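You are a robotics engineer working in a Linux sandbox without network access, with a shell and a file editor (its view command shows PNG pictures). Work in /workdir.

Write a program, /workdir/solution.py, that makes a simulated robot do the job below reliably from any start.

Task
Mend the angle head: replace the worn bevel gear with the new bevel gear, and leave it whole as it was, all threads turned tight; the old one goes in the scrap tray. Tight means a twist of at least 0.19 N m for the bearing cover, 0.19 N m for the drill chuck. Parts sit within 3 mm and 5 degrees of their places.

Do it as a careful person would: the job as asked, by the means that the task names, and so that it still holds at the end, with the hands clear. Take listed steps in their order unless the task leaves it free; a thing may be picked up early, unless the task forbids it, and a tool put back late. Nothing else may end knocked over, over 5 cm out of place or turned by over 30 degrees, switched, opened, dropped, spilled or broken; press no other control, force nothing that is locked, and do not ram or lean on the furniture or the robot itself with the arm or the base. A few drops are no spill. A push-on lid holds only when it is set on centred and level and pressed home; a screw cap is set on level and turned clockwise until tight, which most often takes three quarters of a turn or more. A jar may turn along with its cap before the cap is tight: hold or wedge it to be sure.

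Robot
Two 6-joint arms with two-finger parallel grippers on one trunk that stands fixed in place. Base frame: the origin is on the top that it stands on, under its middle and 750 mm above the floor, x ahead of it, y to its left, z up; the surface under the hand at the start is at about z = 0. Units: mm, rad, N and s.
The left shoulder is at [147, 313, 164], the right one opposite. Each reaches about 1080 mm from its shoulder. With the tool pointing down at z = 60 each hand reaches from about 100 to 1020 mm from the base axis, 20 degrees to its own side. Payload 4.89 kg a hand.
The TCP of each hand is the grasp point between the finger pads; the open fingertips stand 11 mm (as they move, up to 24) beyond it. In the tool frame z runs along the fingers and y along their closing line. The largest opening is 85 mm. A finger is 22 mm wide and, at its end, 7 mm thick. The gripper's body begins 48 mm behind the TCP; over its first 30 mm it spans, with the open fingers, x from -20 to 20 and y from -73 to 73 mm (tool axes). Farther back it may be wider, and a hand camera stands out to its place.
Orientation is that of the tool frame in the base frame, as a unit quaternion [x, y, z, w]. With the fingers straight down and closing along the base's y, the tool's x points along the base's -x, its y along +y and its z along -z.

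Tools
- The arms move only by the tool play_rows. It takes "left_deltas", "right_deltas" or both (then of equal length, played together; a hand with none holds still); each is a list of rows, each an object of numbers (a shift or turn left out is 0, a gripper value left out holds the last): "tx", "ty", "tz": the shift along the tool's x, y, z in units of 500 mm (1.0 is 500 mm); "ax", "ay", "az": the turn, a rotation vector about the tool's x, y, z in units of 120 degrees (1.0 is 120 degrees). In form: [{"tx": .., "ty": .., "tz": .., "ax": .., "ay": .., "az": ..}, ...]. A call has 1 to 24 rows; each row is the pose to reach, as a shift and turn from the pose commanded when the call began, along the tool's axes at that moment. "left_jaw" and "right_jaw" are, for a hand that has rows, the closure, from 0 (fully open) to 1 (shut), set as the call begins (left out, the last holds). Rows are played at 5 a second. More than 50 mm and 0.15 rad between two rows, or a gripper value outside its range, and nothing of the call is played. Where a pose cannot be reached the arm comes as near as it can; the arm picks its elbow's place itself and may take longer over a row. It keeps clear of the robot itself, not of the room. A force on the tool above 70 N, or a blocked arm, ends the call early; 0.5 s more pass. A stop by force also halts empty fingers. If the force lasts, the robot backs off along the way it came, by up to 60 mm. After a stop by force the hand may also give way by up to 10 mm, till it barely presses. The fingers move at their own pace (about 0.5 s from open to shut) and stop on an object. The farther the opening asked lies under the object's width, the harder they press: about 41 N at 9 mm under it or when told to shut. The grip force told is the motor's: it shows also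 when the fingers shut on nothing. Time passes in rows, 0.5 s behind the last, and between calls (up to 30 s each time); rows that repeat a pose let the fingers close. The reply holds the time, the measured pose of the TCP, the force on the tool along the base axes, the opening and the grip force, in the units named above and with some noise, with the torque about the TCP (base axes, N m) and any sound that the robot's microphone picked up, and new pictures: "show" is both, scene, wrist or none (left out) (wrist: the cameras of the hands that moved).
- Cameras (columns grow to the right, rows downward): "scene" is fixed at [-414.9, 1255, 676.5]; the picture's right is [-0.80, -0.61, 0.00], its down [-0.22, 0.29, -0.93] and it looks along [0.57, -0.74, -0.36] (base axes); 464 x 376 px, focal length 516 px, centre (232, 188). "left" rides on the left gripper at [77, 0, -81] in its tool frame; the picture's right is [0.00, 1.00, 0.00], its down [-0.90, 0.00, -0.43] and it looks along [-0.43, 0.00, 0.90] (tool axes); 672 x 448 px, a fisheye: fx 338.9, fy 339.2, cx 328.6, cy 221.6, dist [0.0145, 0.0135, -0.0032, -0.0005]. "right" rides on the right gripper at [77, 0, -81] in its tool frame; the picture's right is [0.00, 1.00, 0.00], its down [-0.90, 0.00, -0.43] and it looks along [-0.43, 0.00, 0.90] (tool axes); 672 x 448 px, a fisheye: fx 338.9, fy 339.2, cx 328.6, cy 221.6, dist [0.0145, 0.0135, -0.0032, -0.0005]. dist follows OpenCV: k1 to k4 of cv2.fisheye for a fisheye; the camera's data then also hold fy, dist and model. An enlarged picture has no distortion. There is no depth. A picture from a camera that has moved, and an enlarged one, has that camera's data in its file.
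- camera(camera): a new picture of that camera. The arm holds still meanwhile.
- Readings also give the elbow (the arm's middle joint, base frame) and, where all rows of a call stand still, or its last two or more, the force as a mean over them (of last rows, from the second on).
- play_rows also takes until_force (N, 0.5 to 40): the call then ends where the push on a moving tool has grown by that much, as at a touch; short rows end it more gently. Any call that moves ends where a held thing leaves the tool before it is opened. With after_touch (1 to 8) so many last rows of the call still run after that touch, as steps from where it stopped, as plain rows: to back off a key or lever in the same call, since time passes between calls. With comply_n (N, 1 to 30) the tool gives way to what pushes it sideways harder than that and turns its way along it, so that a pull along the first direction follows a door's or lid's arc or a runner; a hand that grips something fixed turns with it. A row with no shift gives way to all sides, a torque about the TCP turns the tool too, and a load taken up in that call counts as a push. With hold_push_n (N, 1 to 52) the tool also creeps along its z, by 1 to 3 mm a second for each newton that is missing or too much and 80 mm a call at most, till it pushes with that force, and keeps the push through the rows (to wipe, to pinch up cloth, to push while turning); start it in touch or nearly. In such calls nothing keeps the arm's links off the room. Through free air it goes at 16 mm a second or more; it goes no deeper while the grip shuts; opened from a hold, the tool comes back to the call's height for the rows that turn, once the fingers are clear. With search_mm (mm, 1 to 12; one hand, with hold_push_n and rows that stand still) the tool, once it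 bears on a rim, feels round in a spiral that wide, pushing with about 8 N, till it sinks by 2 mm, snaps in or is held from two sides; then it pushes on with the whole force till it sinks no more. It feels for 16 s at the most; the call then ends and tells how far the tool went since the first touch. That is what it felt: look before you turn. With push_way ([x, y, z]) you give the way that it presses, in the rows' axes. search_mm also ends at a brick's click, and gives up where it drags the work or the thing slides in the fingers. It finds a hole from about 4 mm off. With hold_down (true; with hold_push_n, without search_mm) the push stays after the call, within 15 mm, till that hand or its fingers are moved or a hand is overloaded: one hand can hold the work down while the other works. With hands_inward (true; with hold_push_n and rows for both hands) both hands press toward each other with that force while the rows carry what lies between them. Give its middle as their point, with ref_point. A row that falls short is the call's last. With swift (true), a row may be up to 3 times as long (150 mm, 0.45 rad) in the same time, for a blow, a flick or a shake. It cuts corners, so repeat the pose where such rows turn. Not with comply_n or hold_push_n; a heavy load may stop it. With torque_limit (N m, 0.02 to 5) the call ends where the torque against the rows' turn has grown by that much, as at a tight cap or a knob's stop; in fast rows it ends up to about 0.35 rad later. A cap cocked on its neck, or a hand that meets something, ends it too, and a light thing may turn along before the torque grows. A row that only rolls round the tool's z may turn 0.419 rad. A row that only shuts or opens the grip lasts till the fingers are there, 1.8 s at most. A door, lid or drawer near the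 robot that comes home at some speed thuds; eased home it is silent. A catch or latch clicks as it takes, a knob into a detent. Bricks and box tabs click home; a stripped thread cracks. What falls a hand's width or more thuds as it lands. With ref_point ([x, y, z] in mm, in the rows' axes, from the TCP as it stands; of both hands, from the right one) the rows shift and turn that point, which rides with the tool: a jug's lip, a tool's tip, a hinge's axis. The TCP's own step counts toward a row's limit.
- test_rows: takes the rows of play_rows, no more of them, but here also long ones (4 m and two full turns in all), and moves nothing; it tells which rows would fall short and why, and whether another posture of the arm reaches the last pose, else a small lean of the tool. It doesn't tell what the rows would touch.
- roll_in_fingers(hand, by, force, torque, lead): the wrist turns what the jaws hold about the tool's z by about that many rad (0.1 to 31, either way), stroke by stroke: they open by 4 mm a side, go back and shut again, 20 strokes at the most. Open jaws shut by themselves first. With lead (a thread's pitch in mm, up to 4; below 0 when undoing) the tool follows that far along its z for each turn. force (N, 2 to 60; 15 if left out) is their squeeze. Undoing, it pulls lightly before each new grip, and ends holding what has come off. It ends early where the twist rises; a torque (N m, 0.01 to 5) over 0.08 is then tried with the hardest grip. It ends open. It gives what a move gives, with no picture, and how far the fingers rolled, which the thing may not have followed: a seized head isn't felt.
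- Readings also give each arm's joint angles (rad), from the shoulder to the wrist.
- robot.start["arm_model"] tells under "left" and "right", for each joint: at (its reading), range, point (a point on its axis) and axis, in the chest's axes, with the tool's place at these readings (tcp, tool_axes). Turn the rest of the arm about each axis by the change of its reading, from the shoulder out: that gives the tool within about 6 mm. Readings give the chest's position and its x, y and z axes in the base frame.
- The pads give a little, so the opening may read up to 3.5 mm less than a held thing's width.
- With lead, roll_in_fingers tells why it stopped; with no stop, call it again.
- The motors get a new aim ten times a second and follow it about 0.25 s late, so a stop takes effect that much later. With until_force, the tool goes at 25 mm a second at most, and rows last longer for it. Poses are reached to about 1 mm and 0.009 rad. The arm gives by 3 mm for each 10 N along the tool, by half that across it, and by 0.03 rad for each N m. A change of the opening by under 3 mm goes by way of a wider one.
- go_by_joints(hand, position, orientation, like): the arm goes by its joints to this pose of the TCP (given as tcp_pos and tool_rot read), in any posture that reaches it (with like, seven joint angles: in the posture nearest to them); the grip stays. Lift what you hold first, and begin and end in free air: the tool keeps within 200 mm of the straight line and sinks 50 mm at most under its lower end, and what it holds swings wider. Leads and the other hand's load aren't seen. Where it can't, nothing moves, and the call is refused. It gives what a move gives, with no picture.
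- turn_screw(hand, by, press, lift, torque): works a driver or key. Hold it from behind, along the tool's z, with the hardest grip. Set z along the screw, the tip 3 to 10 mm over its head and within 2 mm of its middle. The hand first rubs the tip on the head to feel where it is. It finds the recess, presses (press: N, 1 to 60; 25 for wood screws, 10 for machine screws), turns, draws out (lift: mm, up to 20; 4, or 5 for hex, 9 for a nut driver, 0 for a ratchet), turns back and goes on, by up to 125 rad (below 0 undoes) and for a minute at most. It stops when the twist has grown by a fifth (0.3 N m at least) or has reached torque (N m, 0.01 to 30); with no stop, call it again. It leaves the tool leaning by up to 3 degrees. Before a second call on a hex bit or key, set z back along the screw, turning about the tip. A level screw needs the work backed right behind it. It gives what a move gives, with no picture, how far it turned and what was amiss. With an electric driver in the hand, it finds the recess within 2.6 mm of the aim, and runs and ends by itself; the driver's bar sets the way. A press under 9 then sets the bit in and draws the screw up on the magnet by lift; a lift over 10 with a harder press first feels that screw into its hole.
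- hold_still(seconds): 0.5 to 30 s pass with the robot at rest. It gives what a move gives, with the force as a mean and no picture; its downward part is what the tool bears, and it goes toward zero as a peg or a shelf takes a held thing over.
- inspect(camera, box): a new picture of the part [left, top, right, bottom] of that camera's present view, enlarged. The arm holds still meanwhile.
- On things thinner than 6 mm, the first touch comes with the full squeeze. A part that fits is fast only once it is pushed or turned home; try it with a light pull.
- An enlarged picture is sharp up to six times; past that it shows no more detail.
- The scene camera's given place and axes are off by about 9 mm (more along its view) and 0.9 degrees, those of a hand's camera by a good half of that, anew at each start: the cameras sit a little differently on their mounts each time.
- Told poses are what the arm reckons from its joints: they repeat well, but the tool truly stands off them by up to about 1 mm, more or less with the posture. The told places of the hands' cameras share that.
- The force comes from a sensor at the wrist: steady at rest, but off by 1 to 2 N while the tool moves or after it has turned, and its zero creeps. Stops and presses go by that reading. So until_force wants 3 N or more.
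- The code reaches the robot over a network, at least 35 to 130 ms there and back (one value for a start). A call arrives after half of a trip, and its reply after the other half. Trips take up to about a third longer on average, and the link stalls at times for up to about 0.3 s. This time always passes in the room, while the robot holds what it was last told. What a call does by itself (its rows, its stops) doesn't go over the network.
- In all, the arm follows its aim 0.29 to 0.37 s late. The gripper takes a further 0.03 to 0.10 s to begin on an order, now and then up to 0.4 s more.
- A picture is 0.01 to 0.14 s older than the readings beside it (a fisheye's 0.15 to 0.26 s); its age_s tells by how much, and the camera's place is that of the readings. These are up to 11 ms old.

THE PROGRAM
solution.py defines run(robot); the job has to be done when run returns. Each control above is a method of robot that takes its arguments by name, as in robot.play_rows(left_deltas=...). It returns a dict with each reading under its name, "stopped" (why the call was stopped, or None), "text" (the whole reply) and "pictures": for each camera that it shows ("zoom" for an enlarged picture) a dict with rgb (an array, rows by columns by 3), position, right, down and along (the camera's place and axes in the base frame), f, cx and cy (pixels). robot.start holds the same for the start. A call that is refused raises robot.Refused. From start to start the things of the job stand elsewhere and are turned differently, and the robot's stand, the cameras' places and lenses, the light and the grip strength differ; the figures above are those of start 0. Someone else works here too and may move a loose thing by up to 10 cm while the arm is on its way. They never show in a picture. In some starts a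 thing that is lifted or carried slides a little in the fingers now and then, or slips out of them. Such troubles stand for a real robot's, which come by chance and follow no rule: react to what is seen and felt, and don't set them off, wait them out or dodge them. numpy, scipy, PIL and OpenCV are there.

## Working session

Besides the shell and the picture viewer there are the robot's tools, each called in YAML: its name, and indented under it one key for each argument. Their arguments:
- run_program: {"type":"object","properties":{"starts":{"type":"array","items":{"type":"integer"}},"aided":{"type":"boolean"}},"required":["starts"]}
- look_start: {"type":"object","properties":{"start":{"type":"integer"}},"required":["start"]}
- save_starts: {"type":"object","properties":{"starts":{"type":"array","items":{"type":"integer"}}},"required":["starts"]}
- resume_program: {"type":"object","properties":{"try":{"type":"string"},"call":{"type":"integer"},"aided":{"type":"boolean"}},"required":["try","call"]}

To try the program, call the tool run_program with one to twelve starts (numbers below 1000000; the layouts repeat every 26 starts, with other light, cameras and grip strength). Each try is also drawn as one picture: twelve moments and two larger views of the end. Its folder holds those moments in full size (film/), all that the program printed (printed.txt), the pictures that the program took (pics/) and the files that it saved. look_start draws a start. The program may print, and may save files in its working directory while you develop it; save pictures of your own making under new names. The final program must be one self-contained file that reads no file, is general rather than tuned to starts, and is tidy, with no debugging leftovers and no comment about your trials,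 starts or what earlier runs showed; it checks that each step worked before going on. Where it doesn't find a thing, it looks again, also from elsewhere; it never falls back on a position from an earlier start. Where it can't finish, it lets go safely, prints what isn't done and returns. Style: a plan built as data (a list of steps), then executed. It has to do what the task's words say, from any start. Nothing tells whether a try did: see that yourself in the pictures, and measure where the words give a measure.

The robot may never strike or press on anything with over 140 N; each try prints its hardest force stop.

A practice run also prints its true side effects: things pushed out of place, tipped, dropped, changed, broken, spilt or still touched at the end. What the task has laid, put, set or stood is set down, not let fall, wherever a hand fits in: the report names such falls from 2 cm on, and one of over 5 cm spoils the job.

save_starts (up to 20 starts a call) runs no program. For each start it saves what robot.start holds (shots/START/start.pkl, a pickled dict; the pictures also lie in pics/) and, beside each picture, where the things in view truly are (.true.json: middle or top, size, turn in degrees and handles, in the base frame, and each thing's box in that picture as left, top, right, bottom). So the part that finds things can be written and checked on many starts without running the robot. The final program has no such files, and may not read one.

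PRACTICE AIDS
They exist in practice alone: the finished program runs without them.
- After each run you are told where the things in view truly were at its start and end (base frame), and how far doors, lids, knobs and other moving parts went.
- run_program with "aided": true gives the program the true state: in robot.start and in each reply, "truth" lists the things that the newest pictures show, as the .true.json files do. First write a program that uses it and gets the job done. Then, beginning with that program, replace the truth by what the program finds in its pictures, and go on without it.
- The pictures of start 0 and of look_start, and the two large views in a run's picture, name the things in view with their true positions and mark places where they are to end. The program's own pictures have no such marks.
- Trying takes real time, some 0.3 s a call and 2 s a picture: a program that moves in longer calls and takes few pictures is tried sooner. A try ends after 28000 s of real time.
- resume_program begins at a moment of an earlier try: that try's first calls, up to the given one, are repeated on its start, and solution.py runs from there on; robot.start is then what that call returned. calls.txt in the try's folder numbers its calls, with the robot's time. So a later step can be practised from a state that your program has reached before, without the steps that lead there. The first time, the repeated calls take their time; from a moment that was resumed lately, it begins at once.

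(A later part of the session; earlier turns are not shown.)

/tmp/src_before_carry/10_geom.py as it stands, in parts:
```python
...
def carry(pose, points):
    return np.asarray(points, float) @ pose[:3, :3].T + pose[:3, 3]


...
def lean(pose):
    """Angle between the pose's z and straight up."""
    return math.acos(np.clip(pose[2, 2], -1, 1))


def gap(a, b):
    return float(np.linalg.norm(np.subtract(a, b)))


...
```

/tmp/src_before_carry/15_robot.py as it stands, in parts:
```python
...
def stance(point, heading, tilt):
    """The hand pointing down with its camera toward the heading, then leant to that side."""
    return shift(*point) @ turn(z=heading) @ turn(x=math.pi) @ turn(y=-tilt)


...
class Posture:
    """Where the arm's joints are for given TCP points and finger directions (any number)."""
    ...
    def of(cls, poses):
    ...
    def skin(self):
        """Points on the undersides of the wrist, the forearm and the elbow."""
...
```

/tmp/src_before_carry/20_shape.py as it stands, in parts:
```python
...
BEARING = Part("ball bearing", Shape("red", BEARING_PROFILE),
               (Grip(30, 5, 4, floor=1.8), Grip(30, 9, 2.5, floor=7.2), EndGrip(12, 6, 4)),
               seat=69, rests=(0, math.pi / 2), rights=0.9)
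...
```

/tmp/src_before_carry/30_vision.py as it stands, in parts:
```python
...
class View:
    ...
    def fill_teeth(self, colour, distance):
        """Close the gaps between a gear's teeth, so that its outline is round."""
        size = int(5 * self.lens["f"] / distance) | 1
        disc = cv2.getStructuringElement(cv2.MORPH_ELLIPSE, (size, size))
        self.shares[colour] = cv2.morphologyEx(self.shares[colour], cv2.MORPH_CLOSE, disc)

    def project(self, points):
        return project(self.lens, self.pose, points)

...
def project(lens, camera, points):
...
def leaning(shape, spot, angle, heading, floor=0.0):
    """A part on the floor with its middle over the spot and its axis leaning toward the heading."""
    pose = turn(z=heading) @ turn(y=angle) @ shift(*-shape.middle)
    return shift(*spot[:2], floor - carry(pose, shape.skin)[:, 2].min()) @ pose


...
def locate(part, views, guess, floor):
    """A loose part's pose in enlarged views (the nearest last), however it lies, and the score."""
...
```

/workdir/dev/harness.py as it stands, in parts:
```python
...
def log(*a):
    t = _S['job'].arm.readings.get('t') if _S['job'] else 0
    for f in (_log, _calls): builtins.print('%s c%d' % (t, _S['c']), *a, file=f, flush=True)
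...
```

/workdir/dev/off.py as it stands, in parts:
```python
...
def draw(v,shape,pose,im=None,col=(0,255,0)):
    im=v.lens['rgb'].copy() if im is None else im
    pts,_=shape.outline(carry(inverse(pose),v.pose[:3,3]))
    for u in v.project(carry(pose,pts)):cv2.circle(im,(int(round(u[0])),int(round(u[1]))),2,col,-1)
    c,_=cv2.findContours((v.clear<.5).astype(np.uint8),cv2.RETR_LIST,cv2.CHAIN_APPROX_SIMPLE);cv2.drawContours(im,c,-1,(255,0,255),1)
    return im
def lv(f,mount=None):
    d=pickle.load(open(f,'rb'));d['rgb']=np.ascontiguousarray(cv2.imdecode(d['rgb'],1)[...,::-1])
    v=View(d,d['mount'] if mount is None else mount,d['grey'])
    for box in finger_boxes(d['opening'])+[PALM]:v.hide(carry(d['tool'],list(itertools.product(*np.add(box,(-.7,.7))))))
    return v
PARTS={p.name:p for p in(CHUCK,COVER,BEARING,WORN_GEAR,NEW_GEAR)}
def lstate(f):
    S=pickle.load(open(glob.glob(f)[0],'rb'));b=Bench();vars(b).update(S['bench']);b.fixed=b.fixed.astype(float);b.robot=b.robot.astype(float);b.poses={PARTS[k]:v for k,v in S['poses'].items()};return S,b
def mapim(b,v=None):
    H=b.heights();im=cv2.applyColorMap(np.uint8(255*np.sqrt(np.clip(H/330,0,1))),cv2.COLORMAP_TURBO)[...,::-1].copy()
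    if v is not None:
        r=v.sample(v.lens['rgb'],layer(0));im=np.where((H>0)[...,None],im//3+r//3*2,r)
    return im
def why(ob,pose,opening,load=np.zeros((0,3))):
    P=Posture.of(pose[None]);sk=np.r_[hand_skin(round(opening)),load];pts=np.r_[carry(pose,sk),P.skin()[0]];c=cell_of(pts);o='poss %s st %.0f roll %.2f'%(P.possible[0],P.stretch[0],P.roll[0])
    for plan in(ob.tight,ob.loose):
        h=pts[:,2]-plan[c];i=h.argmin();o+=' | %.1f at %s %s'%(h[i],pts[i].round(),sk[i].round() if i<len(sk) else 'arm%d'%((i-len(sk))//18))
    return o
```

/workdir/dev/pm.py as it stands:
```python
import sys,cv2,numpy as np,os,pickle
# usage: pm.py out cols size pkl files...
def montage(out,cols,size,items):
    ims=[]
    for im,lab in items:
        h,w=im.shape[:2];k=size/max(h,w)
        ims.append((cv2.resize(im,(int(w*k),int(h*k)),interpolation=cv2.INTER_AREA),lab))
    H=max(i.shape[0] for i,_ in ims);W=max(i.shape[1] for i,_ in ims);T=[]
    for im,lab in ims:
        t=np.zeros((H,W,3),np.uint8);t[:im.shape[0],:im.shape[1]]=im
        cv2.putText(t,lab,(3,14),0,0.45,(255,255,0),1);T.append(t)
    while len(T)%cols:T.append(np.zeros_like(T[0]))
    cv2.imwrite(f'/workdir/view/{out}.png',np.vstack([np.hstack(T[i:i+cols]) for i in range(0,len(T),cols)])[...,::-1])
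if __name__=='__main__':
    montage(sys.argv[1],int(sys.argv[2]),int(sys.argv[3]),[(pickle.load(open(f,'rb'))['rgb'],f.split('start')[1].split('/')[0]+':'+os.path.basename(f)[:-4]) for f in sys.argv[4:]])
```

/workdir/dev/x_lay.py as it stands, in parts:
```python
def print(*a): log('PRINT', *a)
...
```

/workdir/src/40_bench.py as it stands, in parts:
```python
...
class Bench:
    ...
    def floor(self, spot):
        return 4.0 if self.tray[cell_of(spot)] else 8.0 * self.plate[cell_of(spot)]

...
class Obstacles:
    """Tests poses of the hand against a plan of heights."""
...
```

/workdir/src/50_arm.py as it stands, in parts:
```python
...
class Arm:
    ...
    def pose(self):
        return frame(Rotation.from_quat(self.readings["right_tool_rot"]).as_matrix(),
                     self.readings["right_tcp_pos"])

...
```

run_program:
  starts: [310,311,312,313,314,315,316,317,318,319,320,321]
  aided: true

```text
start 310: the program ran to its end; ended at 488 s after 337 calls; force stops 0; side effects: none; picture: runs/020_start310/film.png
truly, at the start (base frame, mm): new bevel gear middle [154.0, 241.0, 12.0], turned -13.0 degrees; bearing cover middle [222.0, 360.0, 66.0], turned -90.0 degrees; drill chuck middle [222.0, 360.0, 116.0], turned -90.0 degrees; head scrap top [120.0, 116.0, 4.0], turned -170.0 degrees
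truly, at the end (base frame, mm): new bevel gear middle [229.0, 22.0, 15.0], turned -9.0 degrees; ball bearing middle [303.0, 60.0, 15.0], turned 30.0 degrees; bearing cover middle [264.0, 154.0, 25.0], turned 3.0 degrees; drill chuck middle [258.0, 232.0, 19.0], turned 90.0 degrees; worn bevel gear middle [59.0, 221.0, 12.0], turned 131.0 degrees; head scrap top [120.0, 116.0, 4.0], turned -170.0 degrees; scrap tray middle [120.0, 116.0, 14.0], turned -170.0 degrees; leaflet middle [530.0, 407.0, 133.0], turned -99.0 degrees

start 311: the program ran to its end; ended at 470 s after 324 calls; force stops 0; side effects: none; picture: runs/020_start311/film.png
truly, at the start (base frame, mm): new bevel gear middle [287.0, 291.0, 12.0], turned -150.0 degrees; bearing cover middle [222.0, 460.0, 66.0], turned -90.0 degrees; drill chuck middle [222.0, 460.0, 116.0], turned -90.0 degrees; head scrap top [222.0, 70.0, 4.0], turned -92.0 degrees; leaflet middle [535.0, 374.0, 133.0], turned -100.0 degrees
truly, at the end (base frame, mm): new bevel gear middle [337.0, 246.0, 15.0], turned -62.0 degrees; ball bearing middle [310.0, 218.0, 15.0], turned 59.0 degrees; bearing cover middle [208.0, 260.0, 25.0], turned 112.0 degrees; drill chuck middle [249.0, 318.0, 18.0], turned -90.0 degrees; worn bevel gear middle [116.0, 202.0, 15.0], turned 159.0 degrees; head scrap top [222.0, 70.0, 4.0], turned -92.0 degrees; scrap tray middle [222.0, 70.0, 14.0], turned -92.0 degrees; leaflet middle [535.0, 374.0, 133.0], turned -100.0 degrees

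start 312: the program ran to its end; ended at 476 s after 331 calls; force stops 0; side effects: none; picture: runs/020_start312/film.png
truly, at the start (base frame, mm): new bevel gear middle [216.0, 324.0, 12.0], turned 1.0 degrees; bearing cover middle [222.0, 460.0, 66.0], turned -90.0 degrees; drill chuck middle [222.0, 460.0, 116.0], turned -90.0 degrees; head scrap top [222.0, 70.0, 4.0], turned -92.0 degrees; scrap tray middle [222.0, 70.0, 14.0], turned -92.0 degrees; leaflet middle [465.0, 378.0, 133.0], turned -94.0 degrees
truly, at the end (base frame, mm): new bevel gear middle [367.0, 148.0, 12.0], turned -165.0 degrees; ball bearing middle [140.0, 250.0, 15.0], turned 91.0 degrees; bearing cover middle [258.0, 243.0, 25.0], turned 34.0 degrees; drill chuck middle [259.0, 323.0, 19.0], turned -94.0 degrees; worn bevel gear middle [103.0, 167.0, 15.0], turned 154.0 degrees; head scrap top [222.0, 70.0, 4.0], turned -92.0 degrees; leaflet middle [467.0, 380.0, 133.0], turned -94.0 degrees; scrap tray middle [222.0, 70.0, 14.0], turned -92.0 degrees

start 313: the program ran to its end; ended at 475 s after 341 calls; force stops 0; side effects: none; picture: runs/020_start313/film.png
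truly, at the start (base frame, mm): new bevel gear middle [235.0, 197.0, 12.0], turned -127.0 degrees; bearing cover middle [222.0, 360.0, 66.0], turned -90.0 degrees; drill chuck middle [222.0, 360.0, 116.0], turned -90.0 degrees; head scrap top [222.0, -30.0, 4.0], turned -92.0 degrees; leaflet middle [469.0, 468.0, 133.0], turned -74.0 degrees
truly, at the end (base frame, mm): new bevel gear middle [430.0, 102.0, 12.0], turned 97.0 degrees; ball bearing middle [206.0, 154.0, 15.0], turned -30.0 degrees; bearing cover middle [140.0, 227.0, 25.0], turned 167.0 degrees; drill chuck middle [258.0, 229.0, 19.0], turned -120.0 degrees; worn bevel gear middle [302.0, 111.0, 15.0], turned 13.0 degrees; head scrap top [222.0, -30.0, 4.0], turned -92.0 degrees; scrap tray middle [222.0, -30.0, 14.0], turned -92.0 degrees; leaflet middle [469.0, 468.0, 133.0], turned -74.0 degrees

start 314: the program ran to its end; ended at 506 s after 331 calls; force stops 0; side effects: none; picture: runs/020_start314/film.png
truly, at the start (base frame, mm): new bevel gear middle [264.0, 291.0, 12.0], turned 176.0 degrees; bearing cover middle [222.0, 460.0, 66.0], turned -90.0 degrees; drill chuck middle [222.0, 460.0, 116.0], turned -90.0 degrees; head scrap top [144.0, 135.0, 4.0], turned -98.0 degrees; leaflet middle [536.0, 453.0, 133.0], turned -84.0 degrees
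truly, at the end (base frame, mm): new bevel gear middle [267.0, 204.0, 15.0], turned 21.0 degrees; ball bearing middle [308.0, 245.0, 15.0], turned -120.0 degrees; bearing cover middle [163.0, 269.0, 25.0], turned -147.0 degrees; drill chuck middle [246.0, 330.0, 18.0], turned 143.0 degrees; worn bevel gear middle [285.0, 133.0, 15.0], turned -168.0 degrees; head scrap top [144.0, 135.0, 4.0], turned -98.0 degrees; scrap tray middle [144.0, 135.0, 14.0], turned -98.0 degrees

start 315: the program ran to its end; ended at 427 s after 310 calls; force stops 0; side effects: none; picture: runs/020_start315/film.png
truly, at the start (base frame, mm): new bevel gear middle [213.0, 279.0, 12.0], turned 134.0 degrees; bearing cover middle [222.0, 460.0, 66.0], turned -90.0 degrees; drill chuck middle [222.0, 460.0, 116.0], turned -90.0 degrees; head scrap top [222.0, 70.0, 4.0], turned -92.0 degrees
truly, at the end (base frame, mm): new bevel gear middle [106.0, 148.0, 15.0], turned -37.0 degrees; ball bearing middle [168.0, 272.0, 15.0], turned 0.0 degrees; bearing cover middle [300.0, 244.0, 25.0], turned 104.0 degrees; drill chuck middle [259.0, 327.0, 19.0], turned -30.0 degrees; worn bevel gear middle [191.0, 222.0, 12.0], turned 139.0 degrees; head scrap top [222.0, 70.0, 4.0], turned -92.0 degrees; scrap tray middle [222.0, 70.0, 14.0], turned -92.0 degrees

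start 316: the program ran to its end; ended at 478 s after 328 calls; force stops 0; side effects: none; picture: runs/020_start316/film.png
truly, at the start (base frame, mm): new bevel gear middle [239.0, 190.0, 12.0], turned 90.0 degrees; bearing cover middle [222.0, 460.0, 66.0], turned -90.0 degrees; drill chuck middle [222.0, 460.0, 116.0], turned -90.0 degrees; head scrap top [111.0, 259.0, 4.0], turned 93.0 degrees; leaflet middle [533.0, 379.0, 133.0], turned -104.0 degrees
truly, at the end (base frame, mm): new bevel gear middle [287.0, 91.0, 15.0], turned 147.0 degrees; ball bearing middle [303.0, 182.0, 15.0], turned -30.0 degrees; bearing cover middle [222.0, 265.0, 25.0], turned 135.0 degrees; drill chuck middle [254.0, 343.0, 18.0], turned 0.0 degrees; worn bevel gear middle [222.0, 152.0, 21.0], turned -90.0 degrees; head scrap top [111.0, 259.0, 4.0], turned 93.0 degrees; leaflet middle [533.0, 380.0, 133.0], turned -104.0 degrees; scrap tray middle [111.0, 259.0, 14.0], turned 93.0 degrees

start 317: the program ran to its end; ended at 485 s after 321 calls; force stops 0; side effects: none; picture: runs/020_start317/film.png
truly, at the start (base frame, mm): new bevel gear middle [261.0, 153.0, 12.0], turned 180.0 degrees; bearing cover middle [222.0, 360.0, 66.0], turned -90.0 degrees; drill chuck middle [222.0, 360.0, 116.0], turned -90.0 degrees; head scrap top [120.0, 137.0, 4.0], turned -85.0 degrees; leaflet middle [490.0, 418.0, 133.0], turned -83.0 degrees; scrap tray middle [120.0, 137.0, 14.0], turned -85.0 degrees
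truly, at the end (base frame, mm): new bevel gear middle [325.0, 150.0, 15.0], turned 10.0 degrees; ball bearing middle [306.0, 97.0, 15.0], turned 60.0 degrees; bearing cover middle [205.0, 138.0, 24.0], turned 1.0 degrees; drill chuck middle [257.0, 230.0, 19.0], turned 30.0 degrees; worn bevel gear middle [237.0, 19.0, 15.0], turned -134.0 degrees; head scrap top [120.0, 137.0, 4.0], turned -85.0 degrees; scrap tray middle [120.0, 137.0, 14.0], turned -85.0 degrees; leaflet middle [490.0, 418.0, 133.0], turned -83.0 degrees

start 318: the program ran to its end; ended at 465 s after 321 calls; force stops 0; side effects: none; picture: runs/020_start318/film.png
truly, at the start (base frame, mm): new bevel gear middle [156.0, 180.0, 12.0], turned 46.0 degrees; bearing cover middle [222.0, 460.0, 66.0], turned -90.0 degrees; drill chuck middle [222.0, 460.0, 116.0], turned -90.0 degrees; head scrap top [288.0, 289.0, 4.0], turned -173.0 degrees; leaflet middle [547.0, 419.0, 133.0], turned -105.0 degrees
truly, at the end (base frame, mm): new bevel gear middle [260.0, 49.0, 15.0], turned 128.0 degrees; ball bearing middle [299.0, 165.0, 15.0], turned -120.0 degrees; bearing cover middle [231.0, 208.0, 24.0], turned -95.0 degrees; drill chuck middle [152.0, 261.0, 19.0], turned -120.0 degrees; worn bevel gear middle [180.0, 59.0, 15.0], turned -3.0 degrees; head scrap top [288.0, 289.0, 4.0], turned -173.0 degrees; scrap tray middle [288.0, 289.0, 14.0], turned -173.0 degrees

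start 319: the program ran to its end; ended at 525 s after 327 calls; force stops 0; side effects: none; picture: runs/020_start319/film.png
truly, at the start (base frame, mm): new bevel gear middle [221.0, 196.0, 12.0], turned 66.0 degrees; bearing cover middle [222.0, 360.0, 66.0], turned -90.0 degrees; drill chuck middle [222.0, 360.0, 116.0], turned -90.0 degrees; head scrap top [222.0, -30.0, 4.0], turned -92.0 degrees; leaflet middle [535.0, 394.0, 133.0], turned -108.0 degrees
truly, at the end (base frame, mm): new bevel gear middle [221.0, 196.0, 12.0], turned 66.0 degrees; ball bearing middle [225.0, 132.0, 15.0], turned 60.0 degrees; bearing cover middle [161.0, 228.0, 25.0], turned 83.0 degrees; drill chuck middle [254.0, 228.0, 18.0], turned 1.0 degrees; worn bevel gear middle [305.0, 126.0, 15.0], turned -150.0 degrees; head scrap top [222.0, -30.0, 4.0], turned -92.0 degrees; leaflet middle [535.0, 394.0, 133.0], turned -108.0 degrees; scrap tray middle [222.0, -30.0, 14.0], turned -92.0 degrees

start 320: the program ran to its end; ended at 469 s after 315 calls; force stops 0; side effects: none; picture: runs/020_start320/film.png
truly, at the start (base frame, mm): new bevel gear middle [207.0, 136.0, 12.0], turned -110.0 degrees; bearing cover middle [222.0, 460.0, 66.0], turned -90.0 degrees; drill chuck middle [222.0, 460.0, 116.0], turned -90.0 degrees; head scrap top [262.0, 315.0, 4.0], turned 59.0 degrees; leaflet middle [546.0, 376.0, 133.0], turned -76.0 degrees; scrap tray middle [262.0, 315.0, 14.0], turned 59.0 degrees
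truly, at the end (base frame, mm): new bevel gear middle [207.0, 136.0, 12.0], turned -110.0 degrees; ball bearing middle [323.0, 183.0, 15.0], turned 30.0 degrees; bearing cover middle [225.0, 185.0, 25.0], turned 41.0 degrees; drill chuck middle [139.0, 228.0, 19.0], turned 90.0 degrees; worn bevel gear middle [284.0, 100.0, 15.0], turned -135.0 degrees; head scrap top [262.0, 315.0, 4.0], turned 59.0 degrees; scrap tray middle [262.0, 315.0, 14.0], turned 59.0 degrees; leaflet middle [546.0, 376.0, 133.0], turned -76.0 degrees

start 321: the program ran to its end; ended at 370 s after 231 calls; force stops 0; side effects: none; picture: runs/020_start321/film.png
truly, at the start (base frame, mm): new bevel gear middle [259.0, 362.0, 12.0], turned 55.0 degrees; bearing cover middle [222.0, 460.0, 66.0], turned -90.0 degrees; drill chuck middle [222.0, 460.0, 116.0], turned -90.0 degrees; head scrap top [278.0, 240.0, 4.0], turned -11.0 degrees; leaflet middle [514.0, 499.0, 133.0], turned -80.0 degrees; scrap tray middle [278.0, 240.0, 14.0], turned -11.0 degrees
truly, at the end (base frame, mm): new bevel gear middle [259.0, 362.0, 12.0], turned 55.0 degrees; ball bearing middle [7.0, 140.0, 15.0], turned 178.0 degrees; bearing cover middle [180.0, 375.0, 24.0], turned 66.0 degrees; drill chuck middle [152.0, 256.0, 18.0], turned -30.0 degrees; worn bevel gear middle [222.0, 460.0, 58.0], turned -90.0 degrees; head scrap top [279.0, 241.0, 4.0], turned -12.0 degrees; scrap tray middle [279.0, 241.0, 14.0], turned -12.0 degrees
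```

```bash
cd /workdir; grep -h "PRINT Setb" runs/020*/log.txt | cut -c1-150; cat > dev/tlay.py <<'EOF'
"""locate on the SHOT views: tlay.py part-substring [threshold]"""
import sys,re,os; sys.path.insert(0,'/workdir/dev')
os.environ['OPENBLAS_NUM_THREADS']='1'
from off import *
import multiprocessing as mp
cv2.setNumThreads(1)
def shots(sel):
    out=[]
    for d in sorted(glob.glob('/workdir/runs/020*')):
        for l in open(d+'/log.txt'):
            m=re.search(r'SHOT (\d+) (\w+) (.*)',l)
            if m and sel in m[3]:out.append((f'{d}/v{int(m[1]):03d}.pkl',m[2],m[3]))
    seen=set()
    for d in sorted(glob.glob('/workdir/runs/01[68]*'))+sorted(glob.glob('/workdir/runs/0[2-9][1-9]*')):
        for l in open(d+'/log.txt') if os.path.exists(d+'/log.txt') else []:
            m=re.search(r'measure v(\d+) (\D+?) (far )?\s*(True )?loc (\d\.\d\d) .*?\[([^\[]*)\] .*TRUE (\[.*\]) ln(\d+)',l)
            if not m or int(m[8])<10 or sel not in m[2]:continue
            c=np.array(m[6].split(),float);t=np.array(eval(m[7]));key=(d,m[2].strip(),m[3],*(t//8))
            if gap(c,t)<30 and key not in seen:seen.add(key);out.append((f'{d}/v{int(m[1]):03d}.pkl','far' if m[3] else 'near',m[2].strip()))
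    return out
def load(f,name):
    v=lv(f);p=PARTS[name];t=v.lens['truth'][name];c=np.array(t['centre'])
    prepare(v,p,gap(c,v.pose[:3,3]));return v,p,t,c
def prepare(v,p,d):
    if hasattr(v,'single_out'):v.single_out(p.shape,d)
    elif 'gear' in p.name:v.fill_teeth(p.shape.colour,d)
def one(a):
    f,tag,name=a;v,p,t,c=load(f,name);b=lstate(os.path.dirname(f)+'/state04*')[1]
    g=c+np.random.default_rng(int(f[-7:-4])).normal(0,7,3)
    t0=time.process_time();T,s=locate(p,[v],leaning(p.shape,g,0,0,b.floor(c)),b.floor(c))
    tl=t['tilt'] if p is not BEARING else min(t['tilt'],180-t['tilt'])
    return f,tag,name,T,s,carry(T,p.shape.middle)-c,math.degrees(lean(T))-tl,time.process_time()-t0
if __name__=='__main__':
    R=mp.Pool(2).map(one,shots(sys.argv[1]));thr=float(sys.argv[2]) if len(sys.argv)>2 else .65;it=[]
    for name in PARTS:
        for tag in('far','near'):
            r=[x for x in R if x[2]==name and x[1]==tag]
            if r:print(name,tag,len(r),'score',np.percentile([x[4] for x in r],[0,10,50]),'err',np.percentile([np.linalg.norm(x[5]) for x in r],[50,90,100]),'wrong',sum(np.linalg.norm(x[5])>5 or abs(x[6])>12 for x in r),'%.1fs'%np.mean([x[7] for x in r]))
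    for f,tag,name,T,s,e,dl,dt in R:
        if s<thr or np.linalg.norm(e)>5 or abs(dl)>12:
            lab='%s %s %s %.2f e%.0f l%.0f'%(f.split('start')[1][:3],f[-7:-4],tag,s,np.linalg.norm(e),dl)
            if len(it)<32:
                v,p,t,c=load(f,name);u=v.project(c).astype(int);h=int(45*v.lens['f']/gap(c,v.pose[:3,3]));cr=lambda im:np.pad(im,((h,h),(h,h),(0,0)))[max(u[1],0):u[1]+2*h,max(u[0],0):u[0]+2*h]
                it+=[(cr(draw(v,p.shape,T)),lab),(cr(np.uint8(255*np.dstack([v.shares[p.shape.colour]]*3))),'')]
    if it:montage('a',8,230,it)
EOF
time python3 dev/tlay.py '' 0.6
```

```text
138.7 c85 PRINT Setback in 'lay the drill chuck': stopped in row 5 (right hand): the held thing left the tool; the commanded pose is now the measured 
413.8 c285 PRINT Setback in 'lay the new bevel gear': there is no clear way for the hand
300.4 c197 PRINT Setback in 'lay the ball bearing': stopped in row 8 (right hand): the held thing left the tool; the commanded pose is now the measure
366.1 c251 PRINT Setback in 'lay the worn bevel gear': stopped in row 13 (right hand): the held thing left the tool; the commanded pose is now the mea
414.6 c281 PRINT Setback in 'lay the new bevel gear': the new bevel gear is no longer where it was
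480.6 c305 PRINT Setback in 'lay the new bevel gear': the new bevel gear is no longer where it was
509.0 c320 PRINT Setback in 'lay the new bevel gear': the new bevel gear is no longer where it was
441.2 c296 PRINT Setback in 'lay the new bevel gear': stopped in row 8 (right hand): the arm was blocked (forearm on something outside); the commanded
460.8 c310 PRINT Setback in 'lay the new bevel gear': stopped in row 10 (right hand): the arm was blocked (forearm on something outside); the commande
324.6 c199 PRINT Setback in 'lay the ball bearing': stopped in row 1 (right hand): the held thing left the tool; the commanded pose is now the measure
357.6 c222 PRINT Setback in 'lay the ball bearing': stopped in row 6 (right hand): the arm was blocked (forearm on something outside); the commanded p
364.5 c228 PRINT Setback while getting clear: stopped in row 7 (right hand): the arm was blocked (forearm on something outside); the commanded pose is
drill chuck far 29 score [0.44 0.65 0.98] err [1.26 4.85 9.05] wrong 3 1.2s
drill chuck near 27 score [0.52 0.78 0.99] err [ 1.16  1.93 32.17] wrong 2 1.1s
bearing cover far 28 score [0.84 0.87 0.94] err [1.12 3.46 8.28] wrong 3 1.2s
bearing cover near 26 score [0.43 0.74 0.94] err [ 1.5   6.15 17.53] wrong 3 1.2s
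ball bearing far 23 score [0. 0. 1.] err [ 1.91 18.84 55.94] wrong 10 0.6s
ball bearing near 23 score [0.   0.01 1.  ] err [ 1.06  9.44 22.13] wrong 5 0.6s
worn bevel gear far 23 score [0.66 0.71 0.83] err [ 1.45  4.12 16.61] wrong 2 1.5s
worn bevel gear near 22 score [0.5  0.72 0.81] err [ 1.03  9.83 16.38] wrong 4 1.5s
new bevel gear far 19 score [0.   0.47 0.84] err [ 1.89 10.12 56.66] wrong 3 1.2s
new bevel gear near 18 score [0.69 0.74 0.89] err [1.29 2.18 2.57] wrong 0 1.1s
real	2m33.244s
user	4m37.905s
sys	0m1.821s
```

View /workdir/view/a.png

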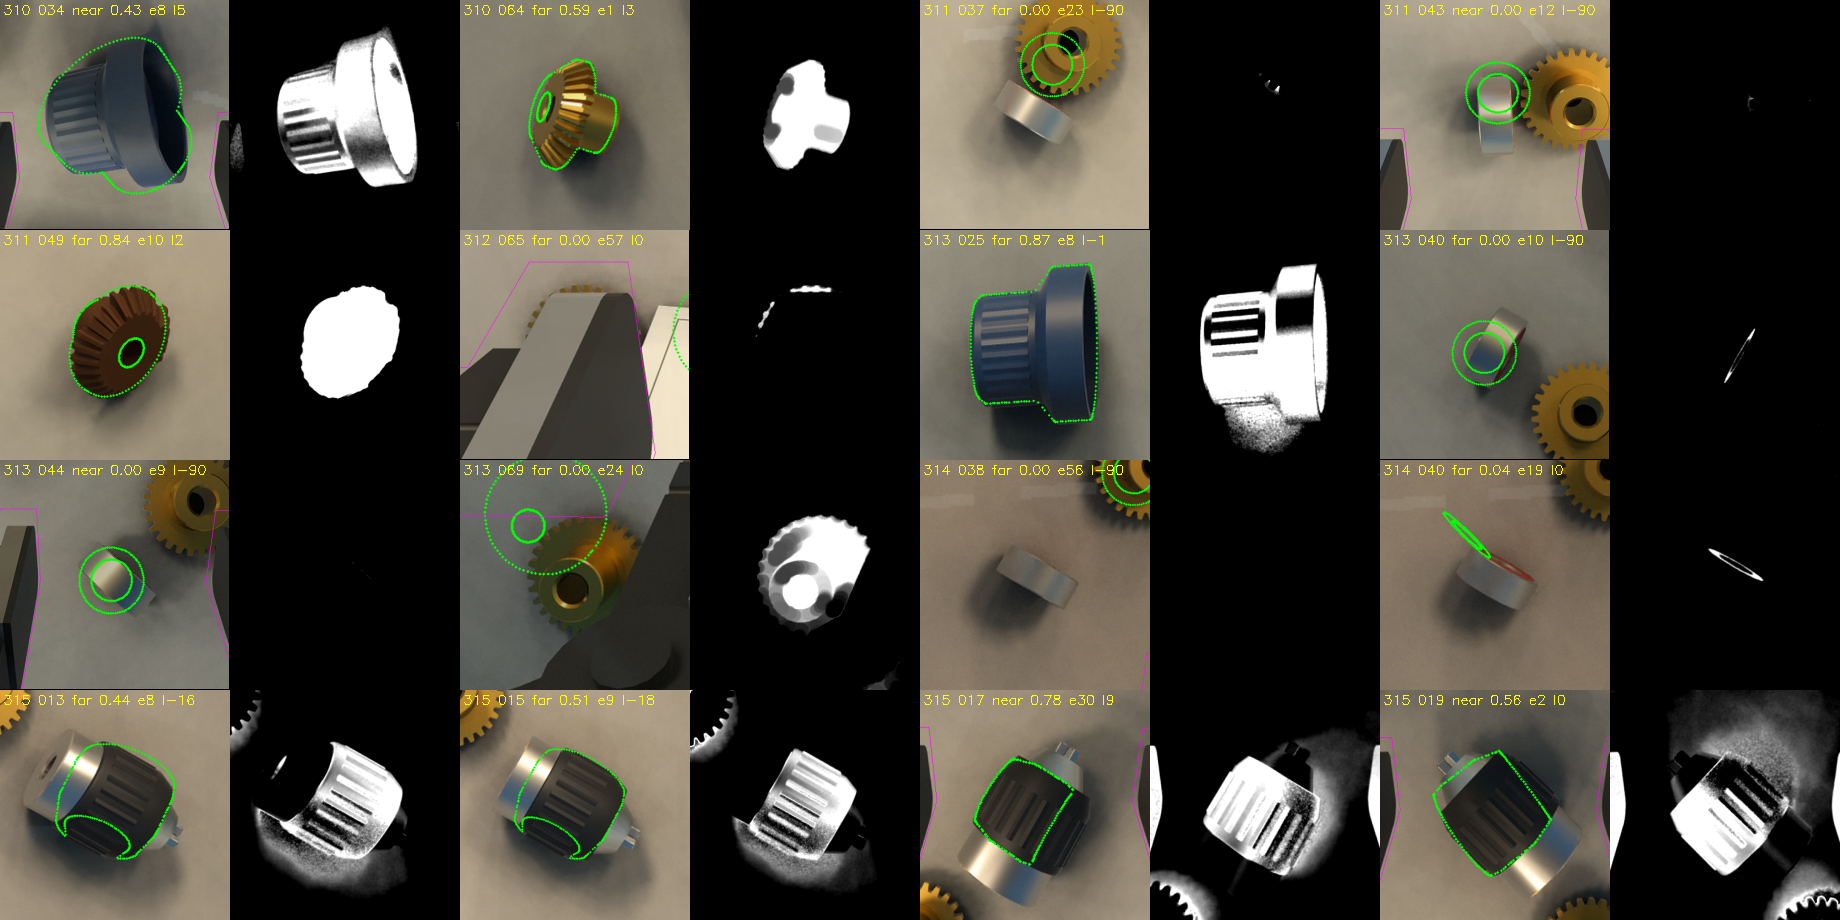

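```bash
cd /workdir; for s in 320 321; do grep -B5 -A3 "arm was blocked" runs/020_start$s/moves.txt | grep -v PRINT | cut -c1-210 | head -24; echo; done; grep -B6 "no clear way" runs/020*/log.txt | cut -c1-220
```

```text
434.6 c291 12 [249.6 142.6 281.5] hd-2.32 tl0.58 F [1.8, 0.3, -0.9] T [0.04, 0.19, 0.13] w 39.3 0.0 
437.7 c292 12 [208.6 124.1  93.6] hd-1.52 tl0.87 F [1.5, -0.2, -1.4] T [0.23, 0.09, 0.19] w 39.3 0.0 
437.7 c293 measure v59 new bevel gear  loc 0.94 [208.6 133.2  11.5] ln0 hd0 TRUE [207.0, 136.0, 12.0] ln0 0.1s
437.7 c293 hold 21.5 39.5 [209.6 121.3  36. ] hd-1.48 tl0.87 -> [219.   66.   20.3] ln97 hd-0 [244.8  66.   29. ] hd3.14 tl0.83 0.2s
439.1 c295 1 [209.2 121.5  93.3] hd-1.49 tl0.87 F [1.7, -0.1, -0.9] T [0.15, 0.12, 0.2] w 39.3 0.0 
441.2 c296 13 [209.8 121.6  68.4] hd-1.48 tl0.87 F [-0.8, -0.1, -1.1] T [0.11, -0.06, -0.09] w 39.3 0.0 stopped in row 8 (right hand): the arm was blocked (forearm on something outside); the com the right forea
441.2 c296 NOTE the right forearm leant on something, up to 71 N hardest press of base, trunk or arm so far: 69 N
442.3 c297 1 [209.9 121.6  68.4] hd-1.48 tl0.87 F [-0.3, -0.4, -0.6] T [0.1, -0.03, -0.04] w 48.1 0.1  the right forearm leant on something, up to 16 N hardest press of base, trunk or arm so far: 69 N
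442.3 c297 NOTE the right forearm leant on something, up to 16 N hardest press of base, trunk or arm so far: 69 N
443.4 c298 2 [209.8 121.5  93.1] hd-1.48 tl0.87 F [-0.9, 0.2, -1.0] T [0.09, -0.08, -0.11] w 48.1 0.0  the right forearm leant on something, up to 7 N hardest press of base, trunk or arm so far: 69 N
--
455.4 c306 NOTE hardest press of base, trunk or arm so far: 69 N
455.4 c307 measure v62 new bevel gear  loc 0.91 [208.4 136.    9.7] ln1 hd66 TRUE [207.0, 136.0, 12.0] ln0 1.7s
455.4 c307 hold 21.5 39.5 [206.8 126.   35.2] hd-1.74 tl0.77 -> [138.  117.   20.3] ln97 hd150 [115.  130.3  27.4] hd-0.52 tl0.91 0.2s
458.3 c309 1 [206.9 126.4  88.9] hd-1.74 tl0.78 F [-1.3, 0.2, -0.1] T [-0.05, -0.13, -0.15] w 39.3 0.0  hardest press of base, trunk or arm so far: 69 N
458.3 c309 NOTE hardest press of base, trunk or arm so far: 69 N
460.8 c310 12 [207.7 126.5  56.4] hd-1.74 tl0.78 F [-0.4, 0.3, 0.4] T [-0.06, -0.04, -0.06] w 39.3 0.1 stopped in row 10 (right hand): the arm was blocked (forearm on something outside); the co the right forear
460.8 c310 NOTE the right forearm leant on something, up to 64 N hardest press of base, trunk or arm so far: 69 N
461.9 c311 1 [207.7 126.6  56.5] hd-1.74 tl0.78 F [0.0, -0.2, 0.1] T [0.02, -0.01, -0.02] w 48.1 0.1  the right forearm leant on something, up to 8 N hardest press of base, trunk or arm so far: 69 N
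461.9 c311 NOTE the right forearm leant on something, up to 8 N hardest press of base, trunk or arm so far: 69 N
463.2 c312 3 [207.5 126.5  87.9] hd-1.74 tl0.78 F [0.3, -0.8, -0.8] T [0.18, 0.01, 0.04] w 48.1 0.1  hardest press of base, trunk or arm so far: 69 N

349.3 c217 12 [257.5 283.4  77.8] hd-2.59 tl0.72 F [3.2, 1.1, -1.9] T [-0.03, 0.46, 0.29] w 29.5 40.4 
352.4 c218 12 [160.6 146.1  46.5] hd-1.69 tl0.69 F [6.7, 2.1, -2.2] T [-0.12, 0.84, 0.61] w 29.5 41.4 
353.4 c219 1 [144.5 136.6  46.5] hd-1.57 tl0.70 F [7.1, 2.7, -2.3] T [-0.16, 0.86, 0.65] w 29.5 40.9 
353.4 c220 inhand v36 ball bearing 1.00 [-0.2  0.4  0.7] [-0.  -0.1  0. ] [144.9 154.9  35.1] ln90 hd-90 TRUE [144.0, 154.0, 35.0] ln90
355.1 c221 4 [144.2 137.   40.3] hd-1.57 tl0.70 F [-0.4, 0.2, 0.0] T [-0.06, -0.05, -0.04] w 29.5 41.3 
357.6 c222 13 [142.9 139.2  47.5] hd-1.57 tl0.70 F [0.3, -0.3, -1.4] T [0.12, 0.04, 0.01] w 29.5 40.1 stopped in row 6 (right hand): the arm was blocked (forearm on something outside); the com the right forearm
357.6 c222 NOTE the right forearm leant on something, up to 77 N hardest press of base, trunk or arm so far: 76 N
358.6 c223 1 [142.9 139.3  47.6] hd-1.57 tl0.70 F [0.4, -0.1, -0.3] T [-0.02, 0.04, 0.04] w 29.5 40.6  hardest press of base, trunk or arm so far: 76 N
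358.6 c223 NOTE hardest press of base, trunk or arm so far: 76 N
359.6 c224 1 [142.9 139.3  47.6] hd-1.57 tl0.70 F [0.3, -0.1, -0.3] T [-0.02, 0.02, 0.02] w 29.5 40.4  hardest press of base, trunk or arm so far: 76 N
359.6 c224 NOTE hardest press of base, trunk or arm so far: 76 N
360.6 c226 1 [146.4 116.6  45.8] hd-1.57 tl0.70 F [0.0, 0.4, 0.4] T [-0.14, 0.01, 0.01] w 29.5 41.0  hardest press of base, trunk or arm so far: 76 N
360.6 c226 NOTE hardest press of base, trunk or arm so far: 76 N
362.0 c227 3 [146.5 116.6  41.2] hd-1.57 tl0.70 F [-0.2, -0.1, -0.8] T [0.03, -0.03, 0.0] w 29.5 41.2  hardest press of base, trunk or arm so far: 76 N
362.0 c227 NOTE hardest press of base, trunk or arm so far: 76 N
364.5 c228 13 [143.9 117.   47.6] hd-1.56 tl0.71 F [-0.1, -0.4, -1.2] T [0.09, -0.01, -0.03] w 29.5 40.9 stopped in row 7 (right hand): the arm was blocked (forearm on something outside); the com the right fore
364.5 c228 NOTE the right forearm leant on something, up to 73 N hardest press of base, trunk or arm so far: 76 N
364.5 c228 STEP take the hand clear
367.8 c230 12 [229.8 144.1 253.9] hd-2.44 tl0.43 F [-3.2, -1.0, 0.2] T [0.14, -0.46, -0.2] w 60.5 0.0  hardest press of base, trunk or arm so far: 76 N
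367.8 c230 NOTE hardest press of base, trunk or arm so far: 76 N

runs/020_start312/log.txt-399.0 c270 SHOT 51 far worn bevel gear
runs/020_start312/log.txt-404.2 c275 SHOT 53 near worn bevel gear
runs/020_start312/log.txt-406.4 c279 SHOT 55 near worn bevel gear
runs/020_start312/log.txt-406.4 c279 STEP lay the new bevel gear
runs/020_start312/log.txt-413.8 c285 measure v57 new bevel gear far loc 0.90 [214.6 324.4  11.5] ln0 hd0 TRUE [216.0, 324.0, 12.0] ln0 0.1s
runs/020_start312/log.txt-413.8 c285 hold 21.5 39.5 [206.1 321.9  37.6] hd0.29 tl0.70 -> [177.  303.   20.9] ln80 hd-150 [156.1 290.9  34.1] hd-2.62 tl0.70 1.8s
runs/020_start312/log.txt:413.8 c285 PRINT Setback in 'lay the new bevel gear': there is no clear way for the hand
```

View /workdir/runs/020_start321/film.png

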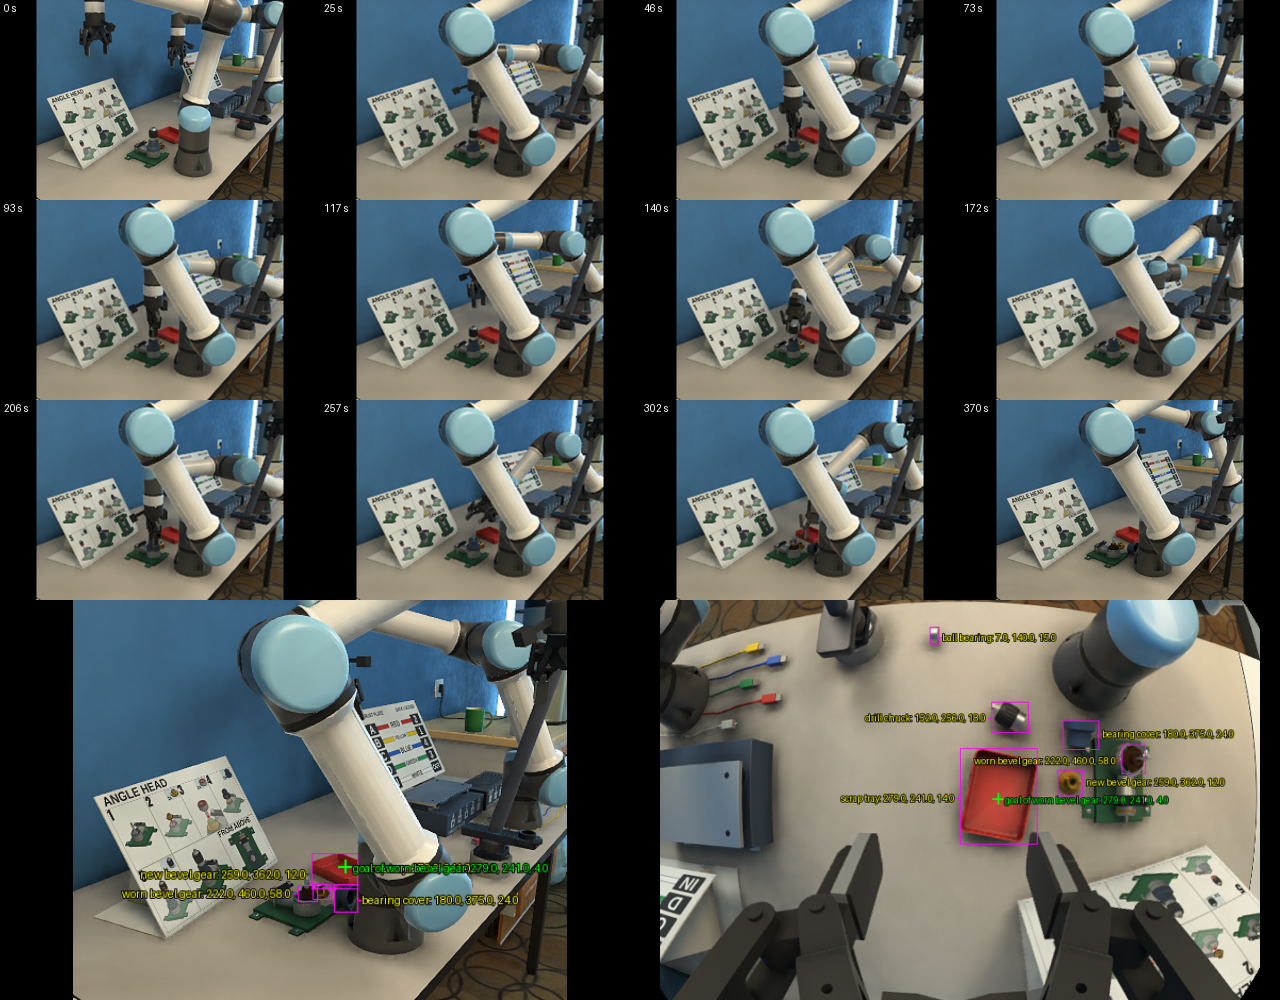

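```bash
cd /workdir; cat > /tmp/t.py <<'EOF'
import sys; sys.path.insert(0,'/workdir/dev')
from off import *
for s,p in ((320,stance((209.8,121.6,68.4),-1.48,.87)),(320,stance((207.7,126.5,56.4),-1.74,.78)),(321,stance((142.9,139.2,38),-1.57,.7))):
    S,b=lstate('runs/020_start%d/state04*'%s);sk=Posture.of(p[None]).skin()[0];print(why(Obstacles(b.fixed),p,40),sk[sk[:,2].argmin()])
it=[]
for d in sorted(glob.glob('runs/020_*')):
    S,b=lstate(d+'/state04*');it.append((mapim(b,lv(d+'/v002.pkl')),d[-3:]))
montage('a',4,450,it)
EOF
python3 /tmp/t.py; cat shots/0/*.true.json shots/0/pics/*.true.json 2>/dev/null | python3 -c "
import sys,re
s=sys.stdin.read()
print(len(s)); print(sorted(set(re.findall(r'\"name\": \"(.*?)\"',s))))"
```

```text
poss True st 292 roll -0.65 | 39.9 at [243.   6.  40.] [ 98. -23. -72.] | 39.9 at [243.   6.  40.] [ 98. -23. -72.] [ 170.66 -119.1   105.77]
poss True st 299 roll -0.35 | 32.9 at [237. 129.  33.] [ 11. -28.  22.] | 32.9 at [237. 129.  33.] [ 11. -28.  22.] [ 133.81 -101.23  104.43]
poss True st 309 roll -0.42 | 13.9 at [171. 145.  14.] [ 11. -28.  22.] | 13.9 at [171. 145.  14.] [ 11. -28.  22.] [101.97 -86.46 106.36]
2357
['bearing cover', 'drill chuck', 'head scrap', 'leaflet', 'new bevel gear']
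```

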